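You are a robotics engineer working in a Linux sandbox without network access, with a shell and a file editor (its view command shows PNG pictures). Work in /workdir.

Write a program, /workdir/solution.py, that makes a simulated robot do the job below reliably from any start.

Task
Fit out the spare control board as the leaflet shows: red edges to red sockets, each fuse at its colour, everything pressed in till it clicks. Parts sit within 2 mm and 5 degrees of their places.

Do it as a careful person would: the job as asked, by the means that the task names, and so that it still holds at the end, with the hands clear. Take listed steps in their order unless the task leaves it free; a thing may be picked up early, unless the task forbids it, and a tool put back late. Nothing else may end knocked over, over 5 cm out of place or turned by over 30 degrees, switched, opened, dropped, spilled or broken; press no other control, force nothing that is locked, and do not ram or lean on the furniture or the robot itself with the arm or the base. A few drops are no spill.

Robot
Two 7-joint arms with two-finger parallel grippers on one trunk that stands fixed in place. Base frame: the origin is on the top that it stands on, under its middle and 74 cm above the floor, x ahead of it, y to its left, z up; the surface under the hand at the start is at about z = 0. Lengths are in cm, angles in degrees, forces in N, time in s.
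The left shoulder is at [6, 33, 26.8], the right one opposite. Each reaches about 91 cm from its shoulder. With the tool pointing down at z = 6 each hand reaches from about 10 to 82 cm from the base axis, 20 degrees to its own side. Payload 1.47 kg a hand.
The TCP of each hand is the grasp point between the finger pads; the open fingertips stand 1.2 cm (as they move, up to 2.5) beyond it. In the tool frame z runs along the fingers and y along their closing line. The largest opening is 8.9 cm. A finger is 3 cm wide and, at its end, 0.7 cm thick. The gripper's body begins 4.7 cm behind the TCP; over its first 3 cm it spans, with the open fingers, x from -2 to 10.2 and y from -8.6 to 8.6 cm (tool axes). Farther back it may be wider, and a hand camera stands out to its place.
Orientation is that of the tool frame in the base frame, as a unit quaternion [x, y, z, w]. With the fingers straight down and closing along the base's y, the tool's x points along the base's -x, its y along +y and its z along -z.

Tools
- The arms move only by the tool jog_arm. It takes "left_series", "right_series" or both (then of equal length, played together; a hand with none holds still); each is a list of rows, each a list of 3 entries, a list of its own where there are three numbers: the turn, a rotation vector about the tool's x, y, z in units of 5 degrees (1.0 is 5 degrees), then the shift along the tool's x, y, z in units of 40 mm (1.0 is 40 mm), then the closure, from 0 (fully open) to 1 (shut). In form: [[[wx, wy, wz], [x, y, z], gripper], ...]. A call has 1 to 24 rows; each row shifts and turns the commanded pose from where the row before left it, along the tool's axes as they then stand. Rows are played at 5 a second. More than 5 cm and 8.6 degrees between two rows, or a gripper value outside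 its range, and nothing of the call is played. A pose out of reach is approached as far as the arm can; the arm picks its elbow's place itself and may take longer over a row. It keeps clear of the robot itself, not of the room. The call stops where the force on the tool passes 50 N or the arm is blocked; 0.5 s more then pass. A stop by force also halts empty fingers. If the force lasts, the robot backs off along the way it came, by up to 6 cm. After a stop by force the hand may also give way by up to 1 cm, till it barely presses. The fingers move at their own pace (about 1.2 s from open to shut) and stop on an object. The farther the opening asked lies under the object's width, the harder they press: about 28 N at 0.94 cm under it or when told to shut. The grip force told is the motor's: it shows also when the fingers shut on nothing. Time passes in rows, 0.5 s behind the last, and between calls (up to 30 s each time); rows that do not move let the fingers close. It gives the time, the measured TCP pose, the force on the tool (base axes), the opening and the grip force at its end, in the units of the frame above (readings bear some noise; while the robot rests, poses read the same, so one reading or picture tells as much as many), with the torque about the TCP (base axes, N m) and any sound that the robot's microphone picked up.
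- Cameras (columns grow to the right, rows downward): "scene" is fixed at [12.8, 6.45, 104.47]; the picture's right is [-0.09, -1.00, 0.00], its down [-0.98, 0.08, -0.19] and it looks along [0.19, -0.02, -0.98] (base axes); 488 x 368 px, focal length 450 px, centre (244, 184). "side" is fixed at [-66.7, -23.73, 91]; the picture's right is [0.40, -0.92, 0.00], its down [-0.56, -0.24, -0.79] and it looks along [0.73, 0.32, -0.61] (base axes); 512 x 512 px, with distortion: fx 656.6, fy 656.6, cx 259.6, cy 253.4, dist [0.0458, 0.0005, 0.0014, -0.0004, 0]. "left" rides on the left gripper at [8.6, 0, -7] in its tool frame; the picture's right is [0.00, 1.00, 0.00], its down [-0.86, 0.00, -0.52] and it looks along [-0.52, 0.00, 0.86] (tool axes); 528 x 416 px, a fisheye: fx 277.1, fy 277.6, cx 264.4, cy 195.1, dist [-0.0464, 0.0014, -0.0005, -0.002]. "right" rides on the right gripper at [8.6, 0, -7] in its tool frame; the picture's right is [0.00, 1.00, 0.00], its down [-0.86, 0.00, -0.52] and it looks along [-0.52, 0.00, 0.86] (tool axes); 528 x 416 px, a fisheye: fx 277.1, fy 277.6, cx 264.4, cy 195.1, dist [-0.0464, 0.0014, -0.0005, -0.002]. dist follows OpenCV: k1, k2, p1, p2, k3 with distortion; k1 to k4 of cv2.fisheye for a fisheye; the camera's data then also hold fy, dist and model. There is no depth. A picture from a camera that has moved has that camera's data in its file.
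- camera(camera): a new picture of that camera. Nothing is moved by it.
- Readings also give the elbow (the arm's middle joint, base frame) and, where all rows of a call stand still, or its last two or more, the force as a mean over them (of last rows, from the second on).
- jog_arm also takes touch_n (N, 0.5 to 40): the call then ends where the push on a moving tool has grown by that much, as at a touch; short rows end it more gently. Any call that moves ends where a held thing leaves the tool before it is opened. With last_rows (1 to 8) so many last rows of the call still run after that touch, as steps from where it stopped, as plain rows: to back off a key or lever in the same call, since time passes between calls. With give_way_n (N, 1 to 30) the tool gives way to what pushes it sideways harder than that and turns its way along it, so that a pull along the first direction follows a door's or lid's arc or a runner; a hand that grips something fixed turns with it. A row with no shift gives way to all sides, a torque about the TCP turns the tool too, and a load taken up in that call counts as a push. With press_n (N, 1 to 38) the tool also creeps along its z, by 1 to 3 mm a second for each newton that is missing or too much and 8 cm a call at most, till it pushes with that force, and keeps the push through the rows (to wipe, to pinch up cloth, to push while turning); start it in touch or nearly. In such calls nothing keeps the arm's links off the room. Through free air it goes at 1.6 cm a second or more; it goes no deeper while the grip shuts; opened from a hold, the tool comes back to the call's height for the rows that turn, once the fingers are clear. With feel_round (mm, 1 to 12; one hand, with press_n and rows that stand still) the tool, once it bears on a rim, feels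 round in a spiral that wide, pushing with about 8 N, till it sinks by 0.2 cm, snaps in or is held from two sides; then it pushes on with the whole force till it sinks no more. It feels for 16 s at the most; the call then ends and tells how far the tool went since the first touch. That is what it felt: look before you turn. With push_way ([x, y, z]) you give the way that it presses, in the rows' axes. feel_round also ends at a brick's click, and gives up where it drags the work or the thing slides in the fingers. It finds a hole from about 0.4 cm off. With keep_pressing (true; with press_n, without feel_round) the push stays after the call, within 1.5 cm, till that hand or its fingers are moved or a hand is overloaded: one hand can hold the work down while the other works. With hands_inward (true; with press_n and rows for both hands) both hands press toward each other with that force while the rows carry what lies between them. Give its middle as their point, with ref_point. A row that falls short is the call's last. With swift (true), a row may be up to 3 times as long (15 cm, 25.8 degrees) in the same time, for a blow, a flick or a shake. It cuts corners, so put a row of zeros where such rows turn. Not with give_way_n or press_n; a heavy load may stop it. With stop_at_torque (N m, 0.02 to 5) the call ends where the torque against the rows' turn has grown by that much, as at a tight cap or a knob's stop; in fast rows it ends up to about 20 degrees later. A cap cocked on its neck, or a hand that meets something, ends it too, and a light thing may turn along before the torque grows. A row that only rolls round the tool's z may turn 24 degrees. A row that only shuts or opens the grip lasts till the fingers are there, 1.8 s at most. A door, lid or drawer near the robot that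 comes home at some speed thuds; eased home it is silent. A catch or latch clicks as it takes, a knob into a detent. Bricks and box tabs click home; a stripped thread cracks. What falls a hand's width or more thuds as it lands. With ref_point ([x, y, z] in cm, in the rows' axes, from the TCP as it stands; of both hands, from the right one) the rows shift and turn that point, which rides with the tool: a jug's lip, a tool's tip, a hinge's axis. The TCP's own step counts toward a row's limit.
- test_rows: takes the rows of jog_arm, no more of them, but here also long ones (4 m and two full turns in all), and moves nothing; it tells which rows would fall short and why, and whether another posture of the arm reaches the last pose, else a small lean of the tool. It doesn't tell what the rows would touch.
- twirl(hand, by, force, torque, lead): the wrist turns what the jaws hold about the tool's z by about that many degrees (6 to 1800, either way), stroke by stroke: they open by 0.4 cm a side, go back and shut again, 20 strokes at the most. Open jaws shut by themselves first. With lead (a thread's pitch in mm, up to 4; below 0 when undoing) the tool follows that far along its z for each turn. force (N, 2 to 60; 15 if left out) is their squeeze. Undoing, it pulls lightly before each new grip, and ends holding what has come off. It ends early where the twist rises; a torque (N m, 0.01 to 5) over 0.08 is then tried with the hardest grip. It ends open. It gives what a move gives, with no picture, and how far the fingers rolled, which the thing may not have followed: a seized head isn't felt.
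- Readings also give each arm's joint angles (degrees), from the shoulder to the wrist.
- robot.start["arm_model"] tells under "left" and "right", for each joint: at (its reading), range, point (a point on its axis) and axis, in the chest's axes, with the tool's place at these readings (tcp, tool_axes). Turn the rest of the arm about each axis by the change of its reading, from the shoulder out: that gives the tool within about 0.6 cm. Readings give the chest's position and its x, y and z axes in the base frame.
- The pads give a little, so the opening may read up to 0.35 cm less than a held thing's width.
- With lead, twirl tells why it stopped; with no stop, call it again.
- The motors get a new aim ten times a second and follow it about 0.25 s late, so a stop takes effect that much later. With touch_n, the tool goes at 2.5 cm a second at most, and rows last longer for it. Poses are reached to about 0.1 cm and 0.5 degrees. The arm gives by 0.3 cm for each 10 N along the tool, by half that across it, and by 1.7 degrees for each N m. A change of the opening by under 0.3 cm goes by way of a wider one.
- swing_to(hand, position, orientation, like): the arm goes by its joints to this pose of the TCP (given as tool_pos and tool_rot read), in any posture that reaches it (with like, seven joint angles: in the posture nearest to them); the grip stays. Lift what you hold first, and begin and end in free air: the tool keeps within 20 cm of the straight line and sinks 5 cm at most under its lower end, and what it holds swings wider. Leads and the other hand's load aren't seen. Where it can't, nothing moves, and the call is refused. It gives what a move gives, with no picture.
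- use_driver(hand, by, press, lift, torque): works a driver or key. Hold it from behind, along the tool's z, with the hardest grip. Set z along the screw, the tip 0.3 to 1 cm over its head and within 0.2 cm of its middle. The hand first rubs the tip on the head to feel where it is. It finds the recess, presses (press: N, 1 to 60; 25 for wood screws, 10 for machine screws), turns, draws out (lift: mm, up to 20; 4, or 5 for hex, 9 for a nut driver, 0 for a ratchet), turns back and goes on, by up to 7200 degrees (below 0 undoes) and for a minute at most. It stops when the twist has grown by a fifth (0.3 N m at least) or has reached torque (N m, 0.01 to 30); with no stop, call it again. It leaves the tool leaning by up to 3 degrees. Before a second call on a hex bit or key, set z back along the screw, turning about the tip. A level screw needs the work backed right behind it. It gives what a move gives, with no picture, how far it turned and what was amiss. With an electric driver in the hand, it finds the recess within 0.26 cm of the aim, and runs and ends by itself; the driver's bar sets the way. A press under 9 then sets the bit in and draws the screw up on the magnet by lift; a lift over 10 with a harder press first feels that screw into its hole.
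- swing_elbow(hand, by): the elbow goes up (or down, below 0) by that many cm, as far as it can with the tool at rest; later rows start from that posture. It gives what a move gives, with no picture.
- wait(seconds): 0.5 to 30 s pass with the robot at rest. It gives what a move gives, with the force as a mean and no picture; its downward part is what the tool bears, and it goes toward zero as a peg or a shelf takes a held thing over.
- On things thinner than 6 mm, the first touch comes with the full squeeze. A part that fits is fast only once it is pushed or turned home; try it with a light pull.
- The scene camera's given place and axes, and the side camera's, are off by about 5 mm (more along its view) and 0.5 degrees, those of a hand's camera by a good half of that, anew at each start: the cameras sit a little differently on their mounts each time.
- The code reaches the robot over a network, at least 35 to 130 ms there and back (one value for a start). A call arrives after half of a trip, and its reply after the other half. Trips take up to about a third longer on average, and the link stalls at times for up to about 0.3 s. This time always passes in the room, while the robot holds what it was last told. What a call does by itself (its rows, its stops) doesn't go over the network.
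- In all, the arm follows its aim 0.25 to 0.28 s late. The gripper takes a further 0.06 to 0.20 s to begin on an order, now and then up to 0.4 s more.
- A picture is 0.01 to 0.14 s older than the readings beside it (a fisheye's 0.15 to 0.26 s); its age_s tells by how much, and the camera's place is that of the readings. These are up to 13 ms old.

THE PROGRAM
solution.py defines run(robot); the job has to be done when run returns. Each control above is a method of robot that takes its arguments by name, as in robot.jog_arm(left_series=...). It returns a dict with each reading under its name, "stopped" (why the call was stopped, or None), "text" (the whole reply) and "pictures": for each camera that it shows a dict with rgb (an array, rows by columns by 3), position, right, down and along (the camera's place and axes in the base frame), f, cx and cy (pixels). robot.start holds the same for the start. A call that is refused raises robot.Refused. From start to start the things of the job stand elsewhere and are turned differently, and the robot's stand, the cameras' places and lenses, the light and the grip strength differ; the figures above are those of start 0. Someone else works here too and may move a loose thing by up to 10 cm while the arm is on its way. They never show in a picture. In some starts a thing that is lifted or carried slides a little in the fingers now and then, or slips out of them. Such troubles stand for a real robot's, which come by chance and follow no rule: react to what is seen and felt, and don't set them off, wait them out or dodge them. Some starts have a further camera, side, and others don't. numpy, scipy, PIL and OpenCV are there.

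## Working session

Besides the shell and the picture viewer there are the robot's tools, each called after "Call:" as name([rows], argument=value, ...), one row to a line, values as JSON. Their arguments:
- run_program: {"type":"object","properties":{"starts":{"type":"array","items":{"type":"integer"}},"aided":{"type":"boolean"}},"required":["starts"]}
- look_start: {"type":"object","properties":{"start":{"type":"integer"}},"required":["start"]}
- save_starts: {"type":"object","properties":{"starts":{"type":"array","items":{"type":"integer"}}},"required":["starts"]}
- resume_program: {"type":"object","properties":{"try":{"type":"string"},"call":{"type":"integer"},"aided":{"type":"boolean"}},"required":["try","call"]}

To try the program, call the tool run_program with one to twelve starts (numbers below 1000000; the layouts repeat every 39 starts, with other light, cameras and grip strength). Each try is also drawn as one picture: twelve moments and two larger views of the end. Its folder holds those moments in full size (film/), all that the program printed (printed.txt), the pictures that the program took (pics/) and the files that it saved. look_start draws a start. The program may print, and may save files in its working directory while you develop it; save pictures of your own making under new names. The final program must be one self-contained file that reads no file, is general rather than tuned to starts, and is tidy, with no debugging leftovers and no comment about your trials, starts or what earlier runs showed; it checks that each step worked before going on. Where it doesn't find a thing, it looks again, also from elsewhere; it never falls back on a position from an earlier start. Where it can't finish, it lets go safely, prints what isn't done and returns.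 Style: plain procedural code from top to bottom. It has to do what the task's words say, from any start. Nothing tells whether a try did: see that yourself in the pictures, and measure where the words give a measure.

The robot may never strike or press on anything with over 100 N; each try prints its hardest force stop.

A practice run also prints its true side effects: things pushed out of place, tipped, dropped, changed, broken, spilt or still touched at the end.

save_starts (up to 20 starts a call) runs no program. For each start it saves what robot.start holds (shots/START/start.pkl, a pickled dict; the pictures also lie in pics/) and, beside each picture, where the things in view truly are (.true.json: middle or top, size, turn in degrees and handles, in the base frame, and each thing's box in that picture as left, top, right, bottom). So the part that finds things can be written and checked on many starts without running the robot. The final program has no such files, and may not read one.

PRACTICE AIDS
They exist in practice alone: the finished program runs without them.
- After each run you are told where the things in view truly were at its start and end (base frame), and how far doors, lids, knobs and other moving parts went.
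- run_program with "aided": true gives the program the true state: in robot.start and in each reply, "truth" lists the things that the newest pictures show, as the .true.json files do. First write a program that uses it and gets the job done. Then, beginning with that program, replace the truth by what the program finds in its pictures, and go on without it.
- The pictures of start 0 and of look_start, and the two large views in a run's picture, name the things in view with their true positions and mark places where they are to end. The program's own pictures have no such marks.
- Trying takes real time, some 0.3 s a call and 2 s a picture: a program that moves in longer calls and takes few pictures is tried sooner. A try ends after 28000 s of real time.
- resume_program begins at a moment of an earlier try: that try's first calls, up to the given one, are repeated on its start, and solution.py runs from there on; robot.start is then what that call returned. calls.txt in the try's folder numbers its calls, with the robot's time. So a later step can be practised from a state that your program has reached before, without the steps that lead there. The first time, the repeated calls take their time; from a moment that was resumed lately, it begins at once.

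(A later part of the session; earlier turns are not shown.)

Call:
run_program(starts=[7,0,2,12], aided=true)

```text
start 7: the program ran to its end; ended at 367 s after 124 calls; force stops 0; side effects: none; picture: runs/012_start7/film.png
truly, at the start (base frame, cm): axis driver middle [19.4, 17.2, 1.1], turned -78.0 degrees; axis driver middle [29.9, 33.9, 1.7], turned -40.0 degrees; axis driver middle [26.9, 54.5, 1.1], turned 126.0 degrees; axis driver middle [23.3, 42.6, 1.7], turned -45.0 degrees; extruder driver middle [18.8, 42.8, 1.1], turned -53.0 degrees; blade fuse middle [45.7, -7.3, 0.3], turned 49.0 degrees; blade fuse middle [27.1, -12.1, 0.3], turned 26.0 degrees; blade fuse middle [36.7, 7.9, 0.5], turned 129.0 degrees; host module middle [13.8, -4.5, 1.0], turned 45.0 degrees; radio module middle [25.4, 3.1, 1.3], turned -78.0 degrees; terminal block middle [14.9, 3.3, 1.1], turned 15.0 degrees; fan bridge middle [40.0, 37.9, 2.0], turned 108.0 degrees; module holder middle [30.5, 0.2, 0.7], turned -88.0 degrees; leaflet middle [56.8, 23.8, 13.3], turned -90.0 degrees; driver holder middle [28.4, 42.3, 0.7], turned -88.0 degrees
truly, at the end (base frame, cm): axis driver middle [19.4, 17.2, 1.1], turned -78.0 degrees; axis driver middle [29.9, 33.9, 1.7], turned -40.0 degrees; axis driver middle [26.9, 54.5, 1.1], turned 126.0 degrees; axis driver middle [23.3, 42.6, 1.7], turned -45.0 degrees; extruder driver middle [18.8, 42.8, 1.1], turned -53.0 degrees; blade fuse middle [45.7, -7.3, 0.3], turned 49.0 degrees; blade fuse middle [27.1, -12.1, 0.3], turned 26.0 degrees; blade fuse middle [36.7, 7.9, 0.5], turned 129.0 degrees; host module middle [13.8, -4.5, 1.0], turned 45.0 degrees; radio module middle [25.4, 3.1, 1.3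], turned -78.0 degrees; terminal block middle [14.9, 3.3, 1.1], turned 15.0 degrees; fan bridge middle [40.0, 37.9, 2.0], turned 108.0 degrees; module holder middle [30.5, 0.2, 0.7], turned -88.0 degrees; driver holder middle [28.4, 42.3, 0.7], turned -88.0 degrees; leaflet middle [56.8, 23.8, 13.3], turned -90.0 degrees

start 0: the program ran to its end; ended at 389 s after 142 calls; force stops 0; side effects: none; picture: runs/012_start0/film.png
truly, at the start (base frame, cm): axis driver middle [43.5, 8.3, 1.1], turned -58.0 degrees; axis driver middle [45.8, 23.6, 1.7], turned 96.0 degrees; axis driver middle [39.4, 32.9, 1.1], turned -125.0 degrees; axis driver middle [22.0, 18.4, 1.1], turned 117.0 degrees; extruder driver middle [56.2, 22.2, 1.1], turned -82.0 degrees; blade fuse middle [23.9, -17.9, 0.3], turned -15.0 degrees; blade fuse middle [20.1, -19.7, 0.3], turned -130.0 degrees; blade fuse middle [21.9, -5.1, 0.7], turned 121.0 degrees; host module middle [37.6, -0.4, 1.0], turned 65.0 degrees; radio module middle [19.8, 25.8, 0.7], turned 1.0 degrees; terminal block middle [29.8, -5.8, 1.1], turned -139.0 degrees; fan bridge middle [30.7, 37.0, 2.0], turned -116.0 degrees; driver holder middle [51.3, 30.1, 0.7], turned -135.0 degrees; leaflet middle [56.1, -5.2, 13.3], turned -135.0 degrees; module holder middle [20.0, 0.9, 0.7], turned -142.0 degrees
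truly, at the end (base frame, cm): axis driver middle [43.5, 8.3, 1.1], turned -58.0 degrees; axis driver middle [45.8, 23.6, 1.7], turned 96.0 degrees; axis driver middle [39.4, 32.9, 1.1], turned -125.0 degrees; axis driver middle [22.0, 18.4, 1.1], turned 117.0 degrees; extruder driver middle [56.2, 22.2, 1.1], turned -82.0 degrees; blade fuse middle [23.9, -17.9, 0.3], turned -15.0 degrees; blade fuse middle [20.1, -19.7, 0.3], turned -130.0 degrees; blade fuse middle [21.9, -5.1, 0.7], turned 121.0 degrees; host module middle [37.6, -0.4, 1.0], turned 65.0 degrees; radio module middle [19.8, 25.8, 0.7], turned 1.0 degrees; terminal block middle [29.8, -5.8, 1.1], turned -139.0 degrees; fan bridge middle [30.7, 37.0, 2.0], turned -116.0 degrees; driver holder middle [51.3, 30.1, 0.7], turned -135.0 degrees; leaflet middle [56.1, -5.2, 13.3], turned -135.0 degrees; module holder middle [20.0, 0.9, 0.7], turned -142.0 degrees

start 2: the program ran to its end; ended at 356 s after 127 calls; force stops 0; side effects: none; picture: runs/012_start2/film.png
truly, at the start (base frame, cm): axis driver middle [54.4, 18.3, 1.1], turned 34.0 degrees; axis driver middle [35.3, 32.7, 1.1], turned -123.0 degrees; axis driver middle [57.3, 34.2, 0.7], turned 15.0 degrees; axis driver middle [40.0, 5.5, 1.1], turned 170.0 degrees; extruder driver middle [29.6, 27.4, 1.1], turned -131.0 degrees; blade fuse middle [23.8, -7.6, 0.3], turned -105.0 degrees; blade fuse middle [17.3, -13.9, 0.3], turned -43.0 degrees; blade fuse middle [22.8, -11.7, 0.3], turned 75.0 degrees; host module middle [30.2, -5.2, 1.0], turned 83.0 degrees; radio module middle [10.4, 7.3, 0.7], turned -155.0 degrees; terminal block middle [27.0, -16.9, 1.1], turned -149.0 degrees; fan bridge middle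 [17.3, 17.3, 2.0], turned 157.0 degrees; leaflet middle [53.3, -3.6, 13.3], turned -135.0 degrees; driver holder middle [47.7, 26.5, 0.7], turned -135.0 degrees; module holder middle [17.3, -3.9, 0.7], turned -135.0 degrees
truly, at the end (base frame, cm): axis driver middle [54.4, 18.3, 1.1], turned 34.0 degrees; axis driver middle [35.3, 32.7, 1.1], turned -123.0 degrees; axis driver middle [57.3, 34.2, 0.7], turned 15.0 degrees; axis driver middle [40.0, 5.5, 1.1], turned 170.0 degrees; extruder driver middle [29.6, 27.4, 1.1], turned -131.0 degrees; blade fuse middle [23.8, -7.6, 0.3], turned -105.0 degrees; blade fuse middle [17.3, -13.9, 0.3], turned -43.0 degrees; blade fuse middle [22.8, -11.7, 0.3], turned 75.0 degrees; host module middle [30.2, -5.2, 1.0], turned 83.0 degrees; radio module middle [10.4, 7.3, 0.7], turned -155.0 degrees; terminal block middle [27.0, -16.9, 1.1], turned -149.0 degrees; fan bridge middle [17.3, 17.3, 2.0], turned 157.0 degrees; leaflet middle [53.3, -3.6, 13.3], turned -135.0 degrees; module holder middle [17.3, -3.9, 0.7], turned -135.0 degrees; driver holder middle [47.7, 26.5, 0.7], turned -135.0 degrees

start 12: the program ran to its end; ended at 333 s after 118 calls; force stops 0; side effects: none; picture: runs/012_start12/film.png
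truly, at the start (base frame, cm): axis driver middle [4.3, 47.7, 1.1], turned -133.0 degrees; axis driver middle [15.3, 11.4, 1.7], turned 134.0 degrees; axis driver middle [28.7, 33.5, 1.1], turned 89.0 degrees; axis driver middle [27.7, 45.9, 1.1], turned -46.0 degrees; extruder driver middle [11.9, 39.7, 0.7], turned 29.0 degrees; blade fuse middle [8.9, 4.7, 0.3], turned 148.0 degrees; blade fuse middle [7.4, -11.7, 0.3], turned -36.0 degrees; blade fuse middle [24.5, -5.8, 1.2], turned -110.0 degrees; host module middle [28.5, 7.3, 1.0], turned 65.0 degrees; radio module middle [25.2, 18.5, 1.0], turned 83.0 degrees; terminal block middle [-0.7, 17.4, 1.1], turned 2.0 degrees; fan bridge middle [32.4, 21.2, 2.0], turned -112.0 degrees; leaflet middle [48.4, 21.0, 13.3], turned -90.0 degrees; module holder middle [20.0, -0.5, 0.7], turned -90.0 degrees; driver holder middle [20.0, 42.5, 0.7], turned -90.0 degrees
truly, at the end (base frame, cm): axis driver middle [4.3, 47.7, 1.1], turned -133.0 degrees; axis driver middle [15.3, 11.4, 1.7], turned 134.0 degrees; axis driver middle [28.7, 33.5, 1.1], turned 89.0 degrees; axis driver middle [27.7, 45.9, 1.1], turned -46.0 degrees; extruder driver middle [11.9, 39.7, 0.7], turned 29.0 degrees; blade fuse middle [8.9, 4.7, 0.3], turned 148.0 degrees; blade fuse middle [7.4, -11.7, 0.3], turned -36.0 degrees; blade fuse middle [24.5, -5.8, 1.2], turned -110.0 degrees; host module middle [28.5, 7.3, 1.0], turned 65.0 degrees; radio module middle [25.2, 18.5, 1.0], turned 83.0 degrees; terminal block middle [-0.7, 17.4, 1.1], turned 2.0 degrees; fan bridge middle [32.4, 21.2, 2.0], turned -112.0 degrees; module holder middle [20.0, -0.5, 0.7], turned -90.0 degrees; leaflet middle [48.4, 21.0, 13.3], turned -90.0 degrees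; driver holder middle [20.0, 42.5, 0.7], turned -90.0 degrees
```

```bash
cd /workdir && ls && cat mk.py && wc -l src/*.py && ls runs | tail -20
```

```text
mk.py
pics
runs
shots
solution.py
src
src_ctx3
start0
tmp
import sys,re
FILES='head geom models arm motion vision views search parts grasp plan finding job'.split()
final='final' in sys.argv
src=''.join(open(f'/workdir/src/{f}.py').read().rstrip()+'\n\n\n' for f in FILES+([] if final else ['dev']+sys.argv[1:]))
if final: src=re.sub(r'^ *trace\(.*\)\n','',src,flags=re.M).rstrip()+'\n'
open('/workdir/solution.py','w').write(src); compile(src,'s','exec'); print(len(src.splitlines()),'lines')
   252 src/arm.py
    65 src/dev.py
    44 src/dev2.py
    67 src/devlib.py
    24 src/e1.py
    35 src/e2.py
    20 src/e3.py
    30 src/e4.py
    15 src/e5.py
    20 src/e6.py
    26 src/e7.py
    42 src/e8.py
    32 src/ex.py
   249 src/finding.py
   100 src/geom.py
   107 src/grasp.py
    10 src/head.py
   265 src/job.py
   140 src/models.py
   111 src/motion.py
   216 src/parts.py
   120 src/plan.py
    56 src/pmodels.py
   134 src/search.py
   104 src/views.py
   232 src/vision.py
    14 src/x1.py
  2530 total
003_start0
004_start0
005_start0
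006_start0
007_start0
008_start0
009_start0
010_start12
010_start19
010_start36
010_start5
011_start0
011_start2
011_start36
011_start7
012_start0
012_start12
012_start2
012_start7
```

```bash
cd /workdir && cat src/head.py src/geom.py src/arm.py src/motion.py
```

```text
import time

import cv2
import numpy as np
from scipy.ndimage import gaussian_filter
from scipy.spatial import ConvexHull
from scipy.spatial.transform import Rotation

state = {}

# ---------------------------------------------------------------- geometry

UP = np.array([0.0, 0.0, 1.0])
POINT_DOWN = np.diag([-1.0, 1.0, -1.0])


def unit(v):
    return np.asarray(v, float) / (np.linalg.norm(v) + 1e-12)


def turn(axis, degrees):
    axis = np.eye(3)["xyz".index(axis)] if isinstance(axis, str) else unit(axis)
    return cv2.Rodrigues(axis * np.radians(degrees))[0]


def frame(rot=None, pos=(0, 0, 0)):
    T = np.eye(4)
    T[:3, :3] = np.eye(3) if rot is None else rot
    T[:3, 3] = pos
    return T


def inverse(T):
    return frame(T[:3, :3].T, -T[:3, :3].T @ T[:3, 3])


def apply(T, points):
    return np.asarray(points, float) @ T[:3, :3].T + T[:3, 3]


def shifted(T, by):
    return frame(T[:3, :3], T[:3, 3] + by)


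def rotation_vector(rot):
    return Rotation.from_matrix(rot).as_rotvec()


def nudged(T, step):
    """T shifted by step[:3] and turned about its own origin by step[3:], both in the outer axes."""
    return frame(cv2.Rodrigues(np.array(step[3:], float))[0] @ T[:3, :3], T[:3, 3] + step[:3])


def difference(A, B):
    """The step that nudges B onto A."""
    return np.r_[A[:3, 3] - B[:3, 3], rotation_vector(A[:3, :3] @ B[:3, :3].T)]


def apart(A, B):
    step = difference(A, B)
    return np.linalg.norm(step[:3]), np.degrees(np.linalg.norm(step[3:]))


def heading(T, axis=0):
    return np.degrees(np.arctan2(T[1, axis], T[0, axis]))


# ---------------------------------------------------------------- cameras


def camera_frame(picture):
    u, _, vt = np.linalg.svd(np.column_stack([picture["right"], picture["down"], picture["along"]]))
    return frame(u @ vt, picture["position"])


def lens_of(picture):
    return {"f": np.array([picture["f"], picture.get("fy", picture["f"])]),
            "centre": np.array([picture["cx"], picture["cy"]]),
            "dist": np.array(picture.get("dist", np.zeros(5)), float),
            "fisheye": picture.get("model") == "fisheye"}


def project(lens, points):
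    """Pixels of points given in the camera's frame."""
    points = np.asarray(points, float)
    k = lens["dist"]
    if lens["fisheye"]:
        radius = np.hypot(points[..., 0], points[..., 1]) + 1e-9
        angle = np.minimum(np.arctan2(radius, points[..., 2]), 1.45)
        a2 = angle * angle
        scale = angle * (1 + a2 * (k[0] + a2 * (k[1] + a2 * (k[2] + a2 * k[3])))) / radius
        flat = points[..., :2] * scale[..., None]
    else:
        flat = points[..., :2] / np.maximum(points[..., 2:], 1e-3)
        r2 = np.minimum((flat ** 2).sum(-1, keepdims=True), 4.0)
        flat = flat * (1 + r2 * (k[0] + r2 * k[1]))
    return flat * lens["f"] + lens["centre"]


def rays(lens, pixels):
    """Unit directions, in the camera's frame, through these pixels."""
    flat = (np.asarray(pixels, float) - lens["centre"]) / lens["f"]
    radius = np.hypot(flat[..., 0], flat[..., 1]) + 1e-9
    k = lens["dist"] if lens["fisheye"] else np.r_[lens["dist"][:2], 0, 0]
    a = radius
    for _ in range(6):
        a2 = np.minimum(a * a, 2.2)
        a = radius / (1 + a2 * (k[0] + a2 * (k[1] + a2 * (k[2] + a2 * k[3]))))
    angle = a if lens["fisheye"] else np.arctan(a)
    return np.concatenate([flat * (np.sin(angle) / radius)[..., None], np.cos(angle)[..., None]], -1)
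# ---------------------------------------------------------------- arms: kinematics and clearance

HANDS = ("left", "right")
# Balls (link, x, y, z, radius) that cover the right arm standing straight up, from its shoulder;
# the left arm is its mirror image.
ARM_BALLS = np.array([
    [2, 0, 8, 0, 6.0], [2, 0, 8, 9, 6.0], [2, 0, 0, 11, 5.8], [3, 0, 0, 20, 5.4], [3, 4.5, 0, 28.5, 5.6],
    [4, 5.3, -9, 29.3, 5.2], [4, 0, -8, 36, 5.2], [4, -2.5, 0, 39, 5.0], [4, -2.5, 0, 45, 4.6],
    [5, -2.5, -2, 50, 4.4], [5, -2.5, -6.5, 54, 3.4], [5, -2.5, -7.5, 59, 3.4], [5, -2.5, -7, 63.5, 4.2],
    [6, -2.5, 0, 63.5, 4.8], [6, -6.5, 0, 63.5, 4.8], [6, -10.1, 0, 63, 4.8], [6, -10.1, 0, 69, 4.4]])
# Balls (x, y, z, radius) that cover the gripper's body, knuckles and camera, in the tool frame.
HAND_BALLS = np.array([
    [0, 0, -15, 4.4], [0, 0, -11.5, 4.2], [0, 3.2, -7.7, 3.0], [0, -3.2, -7.7, 3.0], [0, 0, -7.7, 3.0],
    [8.6, 0, -7.5, 1.9], [5.5, 0, -9, 1.6], [-4.0, 0, -9.8, 2.6],
    [0, 6.5, -5.5, 2.2], [0, -6.5, -5.5, 2.2]])
TRUNK_BALLS = np.array([[0, 0, 3, 6], [4, 0, 9, 3.8], [-1, 0, 9, 5], [-6, 0, 9, 5]]
                       + [[-0.2 * (z - 10), 0, z, 3.0] for z in range(14, 95, 4)], float)


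def read_arm_model(hand):
    """Joint axes and tool frame of the arm standing straight up, in the base frame."""
    model = state["readings"]["arm_model"][hand]
    chest = frame(np.array(state["readings"]["chest axes"]).T, state["readings"]["chest position"])
    points, axes, T = [], [], chest
    for point, axis, angle in zip(np.array(model["point"]), np.array(model["axis"]), model["at"]):
        points.append(apply(T, point))
        axes.append(unit(T[:3, :3] @ axis))
        rot = turn(axis, -angle)
        T = T @ frame(rot, point - rot @ point)
    u, _, vt = np.linalg.svd(np.array(model["tool_axes"]).T)
    tool = T @ frame(u @ vt, model["tcp"])
    axes = np.array(axes)
    cross = np.cross(np.eye(3)[None], axes[:, None, :])
    links = np.r_[ARM_BALLS[:, 0], np.full(len(HAND_BALLS), 7)].astype(int) - 1
    mirror = [1, 1 if hand == "right" else -1, 1]
    centres = np.vstack([ARM_BALLS[:, 1:4] * mirror + points[0], apply(tool, HAND_BALLS[:, :3])])
    column = [np.r_[points[0][:2], z, 6.3] for z in (0, 6, 12, 18, 24, 28)] + [np.r_[points[0][:2] - [6.5, 0], 2.5, 3.6]]
    return {"points": np.array(points), "axes": axes, "cross": cross, "cross2": cross @ cross, "tool": tool,
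            "range": np.array(model["range"]), "links": links, "centres": centres,
            "radii": np.r_[ARM_BALLS[:, 4], HAND_BALLS[:, 3]], "column": np.array(column)}


def link_frames(hand, joints):
    """For postures (n, 7): turns (n, 7, 3, 3) and shifts (n, 7, 3) of the links from the straight arm."""
    arm = state["arms"][hand]
    a = np.radians(np.atleast_2d(joints))[..., None, None]
    own = np.eye(3) + np.sin(a) * arm["cross"] + (1 - np.cos(a)) * arm["cross2"]
    shift = arm["points"] - (own @ arm["points"][..., None])[..., 0]
    for i in range(1, 7):
        shift[:, i] = shift[:, i - 1] + (own[:, i - 1] @ shift[:, i, :, None])[..., 0]
        own[:, i] = own[:, i - 1] @ own[:, i]
    return own, shift


def tool_frames(hand, joints):
    rot, shift = link_frames(hand, joints)
    T = np.tile(np.eye(4), (len(rot), 1, 1))
    T[:, :3, :3], T[:, :3, 3] = rot[:, 6], shift[:, 6]
    return T @ state["arms"][hand]["tool"]


def solve_postures(hand, goals, seeds, rounds=30):
    """Postures near the seeds (n, 7) that put the tool at the goals, and which of them get there."""
    arm = state["arms"][hand]
    q = np.array(seeds, float).reshape(-1, 7)
    goals = np.broadcast_to(goals, (len(q), 4, 4))
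    reached = np.zeros(len(q), bool)
    todo = np.arange(len(q))
    for _ in range(rounds):
        rot, shift = link_frames(hand, q[todo])
        tip = rot[:, 6] @ arm["tool"][:3, 3] + shift[:, 6]
        rest = goals[todo, :3, :3] @ (rot[:, 6] @ arm["tool"][:3, :3]).transpose(0, 2, 1)
        error = np.hstack([(goals[todo, :3, 3] - tip) / 30, rotation_vector(rest)])
        size = np.linalg.norm(error, axis=1)
        reached[todo] = size < 0.002
        axes = (rot @ arm["axes"][..., None])[..., 0]
        points = (rot @ arm["points"][..., None])[..., 0] + shift
        J = np.concatenate([np.cross(axes, tip[:, None] - points) / 30, axes], 2)
        error *= np.minimum(1, 0.6 / (size + 1e-9))[:, None]
        step = J @ np.linalg.solve(J.transpose(0, 2, 1) @ J + 0.003 * np.eye(6), error[..., None])
        moved = q[todo] + np.degrees(step[..., 0])
        moved[:, ::2] = (moved[:, ::2] + 180) % 360 - 180
        moved[:, 1::2] = np.clip(moved[:, 1::2], arm["range"][1::2, 0], arm["range"][1::2, 1])
        q[todo] = moved
        todo = todo[size >= 0.002]
        if not len(todo):
            break
    return q, reached & (joint_margin(hand, q) > 0)


def joint_margin(hand, joints):
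    limits = state["arms"][hand]["range"]
    return np.minimum(joints - limits[:, 0], limits[:, 1] - joints).min(-1)


def arm_balls(hand, joints):
    arm = state["arms"][hand]
    rot, shift = link_frames(hand, joints)
    return (rot[:, arm["links"]] @ arm["centres"][..., None])[..., 0] + shift[:, arm["links"]]


def box_distance(points, boxes):
    """Least signed distance of points (..., 3) from boxes given as (frame, half sizes)."""
    least = np.full(points.shape[:-1], 99.0)
    for T, half in boxes:
        out = np.abs((points - T[:3, 3]) @ T[:3, :3]) - half
        least = np.minimum(least, np.linalg.norm(np.maximum(out, 0), axis=-1) + np.minimum(out.max(-1), 0))
    return least


def ball_gap(centres, radii, others):
    """Least gap between balls (n, k, 3) and fixed balls (m, 4)."""
    squared = (centres ** 2).sum(-1)[..., None] - 2 * centres @ others[:, :3].T + (others[:, :3] ** 2).sum(-1)
    return (np.sqrt(np.maximum(squared, 0)) - others[:, 3] - radii[:, None]).min((1, 2))


def other_hand(hand):
    return HANDS[1 - HANDS.index(hand)]


def joints_of(hand):
    return np.array(state["readings"][hand + "_joint angles"])


def clearance(hand, joints, extra=(), other=None):
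    """Least gap (cm) from the arm in these postures to the room, the things and the robot itself.

    extra holds further balls in the tool frame; other is the other arm's posture, if it counts.
    """
    arm = state["arms"][hand]
    joints = np.atleast_2d(joints)
    centres, radii, links = arm_balls(hand, joints), arm["radii"], arm["links"]
    if len(extra):
        extra = np.array(extra, float)
        tools = tool_frames(hand, joints)
        more = (tools[:, None, :3, :3] @ extra[:, :3, None])[..., 0] + tools[:, None, :3, 3]
        centres, radii = np.concatenate([centres, more], 1), np.r_[radii, extra[:, 3]]
        links = np.r_[links, np.full(len(extra), 6)]
    room = np.minimum(centres[..., 2], box_distance(centres, state["walls"]) - 2)
    low = centres[..., 2] - radii < 9
    room[low] = np.minimum(room[low], box_distance(centres[low], state["low boxes"]))
    gap = (room - radii).min(1)
    fixed = np.vstack([TRUNK_BALLS, state["arms"][other_hand(hand)]["column"]])
    gap = np.minimum(gap, ball_gap(centres, radii, fixed) - 0.5)
    gap = np.minimum(gap, ball_gap(centres[:, links >= 4], radii[links >= 4], arm["column"]) - 0.5)
    for near, far in ((links == 1, links >= 4), (links == 2, links >= 5), ((links == 3) | (links == 4), links == 6)):
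        between = np.linalg.norm(centres[:, near, None] - centres[:, None, far], axis=-1)
        gap = np.minimum(gap, (between - radii[near, None] - radii[far]).min((1, 2)))
    if other is not None:
        name = other_hand(hand)
        balls = np.c_[arm_balls(name, other)[0], state["arms"][name]["radii"]]
        tips = np.r_[tool_frames(name, other)[0, :3, 3], 6.0]
        gap = np.minimum(gap, ball_gap(centres, radii, np.vstack([balls, tips])) - 2)
    return gap


def travel_balls(hand):
    """Balls round the fingers and what they hold, for moves through free air."""
    half = state["readings"][hand + "_finger_gap"] / 2 + 0.4
    balls = [[0, half, 0.8, 2.2], [0, -half, 0.8, 2.2]]
    part = state["held"][hand]
    if part is not None:
        lo, hi = MODELS[part["kind"]]["bounds"]
        radius = np.linalg.norm((hi - lo)[1:]) / 2 + 0.3
        for x in np.linspace(lo[0], hi[0], 5)[[1, 3]]:
            balls.append(np.r_[apply(part["in_hand"], np.r_[x, (lo + hi)[1:] / 2]), radius])
    return np.array(balls)


def posture_cost(hand, joints, gap):
    """Low for postures with room to spare, far from the joints' limits and with the elbow up."""
    limits = state["arms"][hand]["range"]
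    margins = np.minimum(joints - limits[:, 0], limits[:, 1] - joints)
    rot, shift = link_frames(hand, joints)
    elbow = (rot[:, 3] @ state["arms"][hand]["points"][3] + shift[:, 3])[:, 2]
    return ((np.maximum(0, 1 - margins / 30) ** 2).sum(1) * 4 + np.maximum(0, 1 - gap / 5) ** 2 * 4
            + np.maximum(0, 1 - np.abs(joints[:, 5]) / 25) ** 2 + np.maximum(0, 1 - (joints[:, 3] - 20) / 25) * 2
            + (56 - elbow) / 15 + (joints[:, 4] / 130) ** 2 + (joints[:, 2] / 130) ** 2)


def find_postures(hand, goals, extra=(), other=None, least_gap=0.6, seeds=24):
    """For each goal, the clear postures that reach it and their costs, best first."""
    arm = state["arms"][hand]
    goals = np.array(goals).reshape(-1, 4, 4)
    q = state["random"].normal([0, 10, 0, 110, 0, 50, 0], [40, 35, 50, 30, 70, 45, 130], (len(goals), seeds, 7))
    toward = goals[:, :3, 3] - 20 * goals[:, :3, 2] - arm["points"][0]
    q[..., 0] += (np.degrees(np.arctan2(toward[:, 1], toward[:, 0])) * arm["axes"][0, 2])[:, None]
    q[:, 0] = joints_of(hand)
    q = np.clip(q.reshape(-1, 7), arm["range"][:, 0], arm["range"][:, 1])
    q, good = solve_postures(hand, np.repeat(goals, seeds, 0), q)
    good &= joint_margin(hand, q) > 5
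    cost = np.full(len(q), np.inf)
    if good.any():
        gap = clearance(hand, q[good], extra, other)
        cost[good] = np.where(gap >= least_gap, posture_cost(hand, q[good], gap), np.inf)
    found = []
    for postures, costs in zip(q.reshape(-1, seeds, 7), cost.reshape(-1, seeds)):
        order = np.argsort(costs)[:np.isfinite(costs).sum()]
        found.append((postures[order], costs[order]))
    return found


def plan_path(hand, start, goal):
    """Postures to pass, ending with the goal, such that straight joint moves between them are clear."""
    extra, other = travel_balls(hand), joints_of(other_hand(hand))
    weights = np.array([1, 1, 0.8, 0.8, 0.5, 0.5, 0.3])
    ends = np.array([start, goal])
    end_gaps = clearance(hand, ends, extra, other)

    def clear(a, b):
        q = np.linspace(a, b, 3 + int(np.abs((b - a) * weights).max() / 2))
        from_ends = np.linalg.norm((q[:, None] - ends) * weights, axis=-1)
        needed = np.minimum(2.5, (end_gaps - 0.4 + from_ends / 25).min(1))
        return bool((clearance(hand, q, extra, other) >= needed).all())

    if clear(start, goal):
        return [goal]
    trees = [[(start, None)], [(goal, None)]]
    for tree, tool in zip(trees, tool_frames(hand, ends)):
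        for rise in (5, 12, 22):
            q, good = solve_postures(hand, shifted(tool, rise * UP), tree[-1][0])
            if good[0] and clear(tree[-1][0], q[0]):
                tree.append((q[0], len(tree) - 1))
    limits = state["arms"][hand]["range"]
    for attempt in range(1500):
        tree, target = trees[attempt % 2], trees[1 - attempt % 2]
        if attempt >= 2:
            aim = start + (goal - start) * state["random"].uniform() + state["random"].normal(0, 20 + attempt / 15, 7)
            aim = np.clip(aim, limits[:, 0] + 8, limits[:, 1] - 8)
            near = int(np.argmin([np.linalg.norm((q - aim) * weights) for q, _ in tree]))
            aim = tree[near][0] + (aim - tree[near][0]) * min(1, 50 / np.linalg.norm((aim - tree[near][0]) * weights))
            if not clear(tree[near][0], aim):
                continue
            tree.append((aim, near))
        near = int(np.argmin([np.linalg.norm((q - tree[-1][0]) * weights) for q, _ in target]))
        if clear(tree[-1][0], target[near][0]):
            break
    else:
        return None
    halves = []
    for nodes, index in ((tree, len(tree) - 1), (target, near)):
        halves.append([])
        while index is not None:
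            halves[-1].append(nodes[index][0])
            index = nodes[index][1]
    first, second = halves if tree is trees[0] else halves[::-1]
    chain, path = first[::-1] + second, []
    while len(chain) > 1:
        reach = next(i for i in range(len(chain) - 1, 0, -1) if i == 1 or clear(chain[0], chain[i]))
        chain = chain[reach:]
        path.append(chain[0])
    return path
# ---------------------------------------------------------------- moving the hands

FULL_GAP = 8.9


def call(name, **arguments):
    reply = getattr(state["robot"], name)(**arguments)
    state["readings"].update(reply)
    state["tool"] = {hand: tool_pose(hand) for hand in HANDS}
    state["clicks"] += "snap" in str(reply.get("heard"))
    trace(name, arguments, reply)
    return reply


def tool_pose(hand):
    readings = state["readings"]
    return frame(Rotation.from_quat(readings[hand + "_tool_rot"]).as_matrix(), readings[hand + "_tool_pos"])


def rows_between(start, goal, closure, step):
    spin = rotation_vector(start[:3, :3].T @ goal[:3, :3])
    shift = goal[:3, 3] - start[:3, 3]
    count = max(1, int(np.ceil(max(np.linalg.norm(shift) / step, np.degrees(np.linalg.norm(spin)) / 6))))
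    rows = []
    for i in range(count):
        rot = start[:3, :3] @ cv2.Rodrigues(spin * i / count)[0]
        rows.append([(np.degrees(spin) / count / 5).tolist(), (rot.T @ shift / count / 4).tolist(), closure])
    return rows


def jog(hand, *goals, step=1.0, rest=0, **options):
    """Leads the tool straight through the goals, then stands still for some rows; gives the last reply."""
    rows, start, closure = [], state["tool"][hand], state["closure"][hand]
    for goal in goals:
        rows += rows_between(start, goal, closure, step)
        start = goal
    rows += [[[0, 0, 0], [0, 0, 0], closure]] * rest
    for i in range(0, len(rows), 24):
        reply = call("jog_arm", **{hand + "_series": rows[i:i + 24]}, **options)
        if reply["stopped"]:
            break
    return reply


def arrived(hand, goal):
    distance, angle = apart(state["tool"][hand], goal)
    return distance < 0.8 and angle < 3


def set_gap(hand, gap):
    state["closure"][hand] = float(np.clip(1 - gap / FULL_GAP, 0, 1))
    return jog(hand, rest=1)[hand + "_finger_gap"]


def swing(hand, posture, goal=None):
    """One joint move to the posture, in halves where the tool would stray far from the straight line.

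    Gives "there", "refused" or "stopped".
    """
    start = joints_of(hand)
    tips = tool_frames(hand, np.linspace(start, posture, 9))[:, :3, 3]
    stray = np.linalg.norm(tips - np.linspace(tips[0], tips[-1], 9), axis=1).max()
    if stray > 12 or tips[:, 2].min() < min(tips[0, 2], tips[-1, 2]) - 3:
        outcome = swing(hand, (start + posture) / 2)
        return swing(hand, posture, goal) if outcome == "there" else outcome
    goal = tool_frames(hand, posture)[0] if goal is None else goal
    try:
        reply = call("swing_to", hand=hand, position=goal[:3, 3].tolist(), like=posture.tolist(),
                     orientation=Rotation.from_matrix(goal[:3, :3]).as_quat().tolist())
    except state["robot"].Refused as refusal:
        trace("refused", posture, refusal)
        return "refused"
    return "stopped" if reply["stopped"] or not arrived(hand, goal) else "there"


def travel(hand, goal, postures):
    """Brings the tool through free air to the goal, in the first of these postures that it can get to."""
    for posture in postures[:3]:
        outcome = "refused"
        for passing in plan_path(hand, joints_of(hand), posture) or []:
            outcome = swing(hand, passing, goal if passing is posture else None)
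            if outcome != "there":
                break
        if outcome != "refused":
            return outcome == "there"
    return False


def choose_parking(hand):
    """A pose and postures in which the arm is out of the other's way."""
    side = 1 if hand == "left" else -1
    poses = [frame(turn("z", side * yaw) @ POINT_DOWN, [x, side * y, 34])
             for x, y in ((-18, 53), (-24, 45), (-8, 60)) for yaw in (140, 100, 60)]
    found = find_postures(hand, poses, [[0, 0, 0, 4.0]], least_gap=2.0)
    best = np.argmin([min(costs, default=99) + 0.2 * i for i, (_, costs) in enumerate(found)])
    return poses[best], found[best][0]


def parked_posture(hand):
    return state["parking"][hand][1][0]


def park(hand):
    pose, postures = state["parking"][hand]
    return apart(state["tool"][hand], pose)[0] < 1 or travel(hand, pose, postures)


def take_up(hand):
    """Makes this the working hand."""
    state["active"] = hand
    park(other_hand(hand))
```

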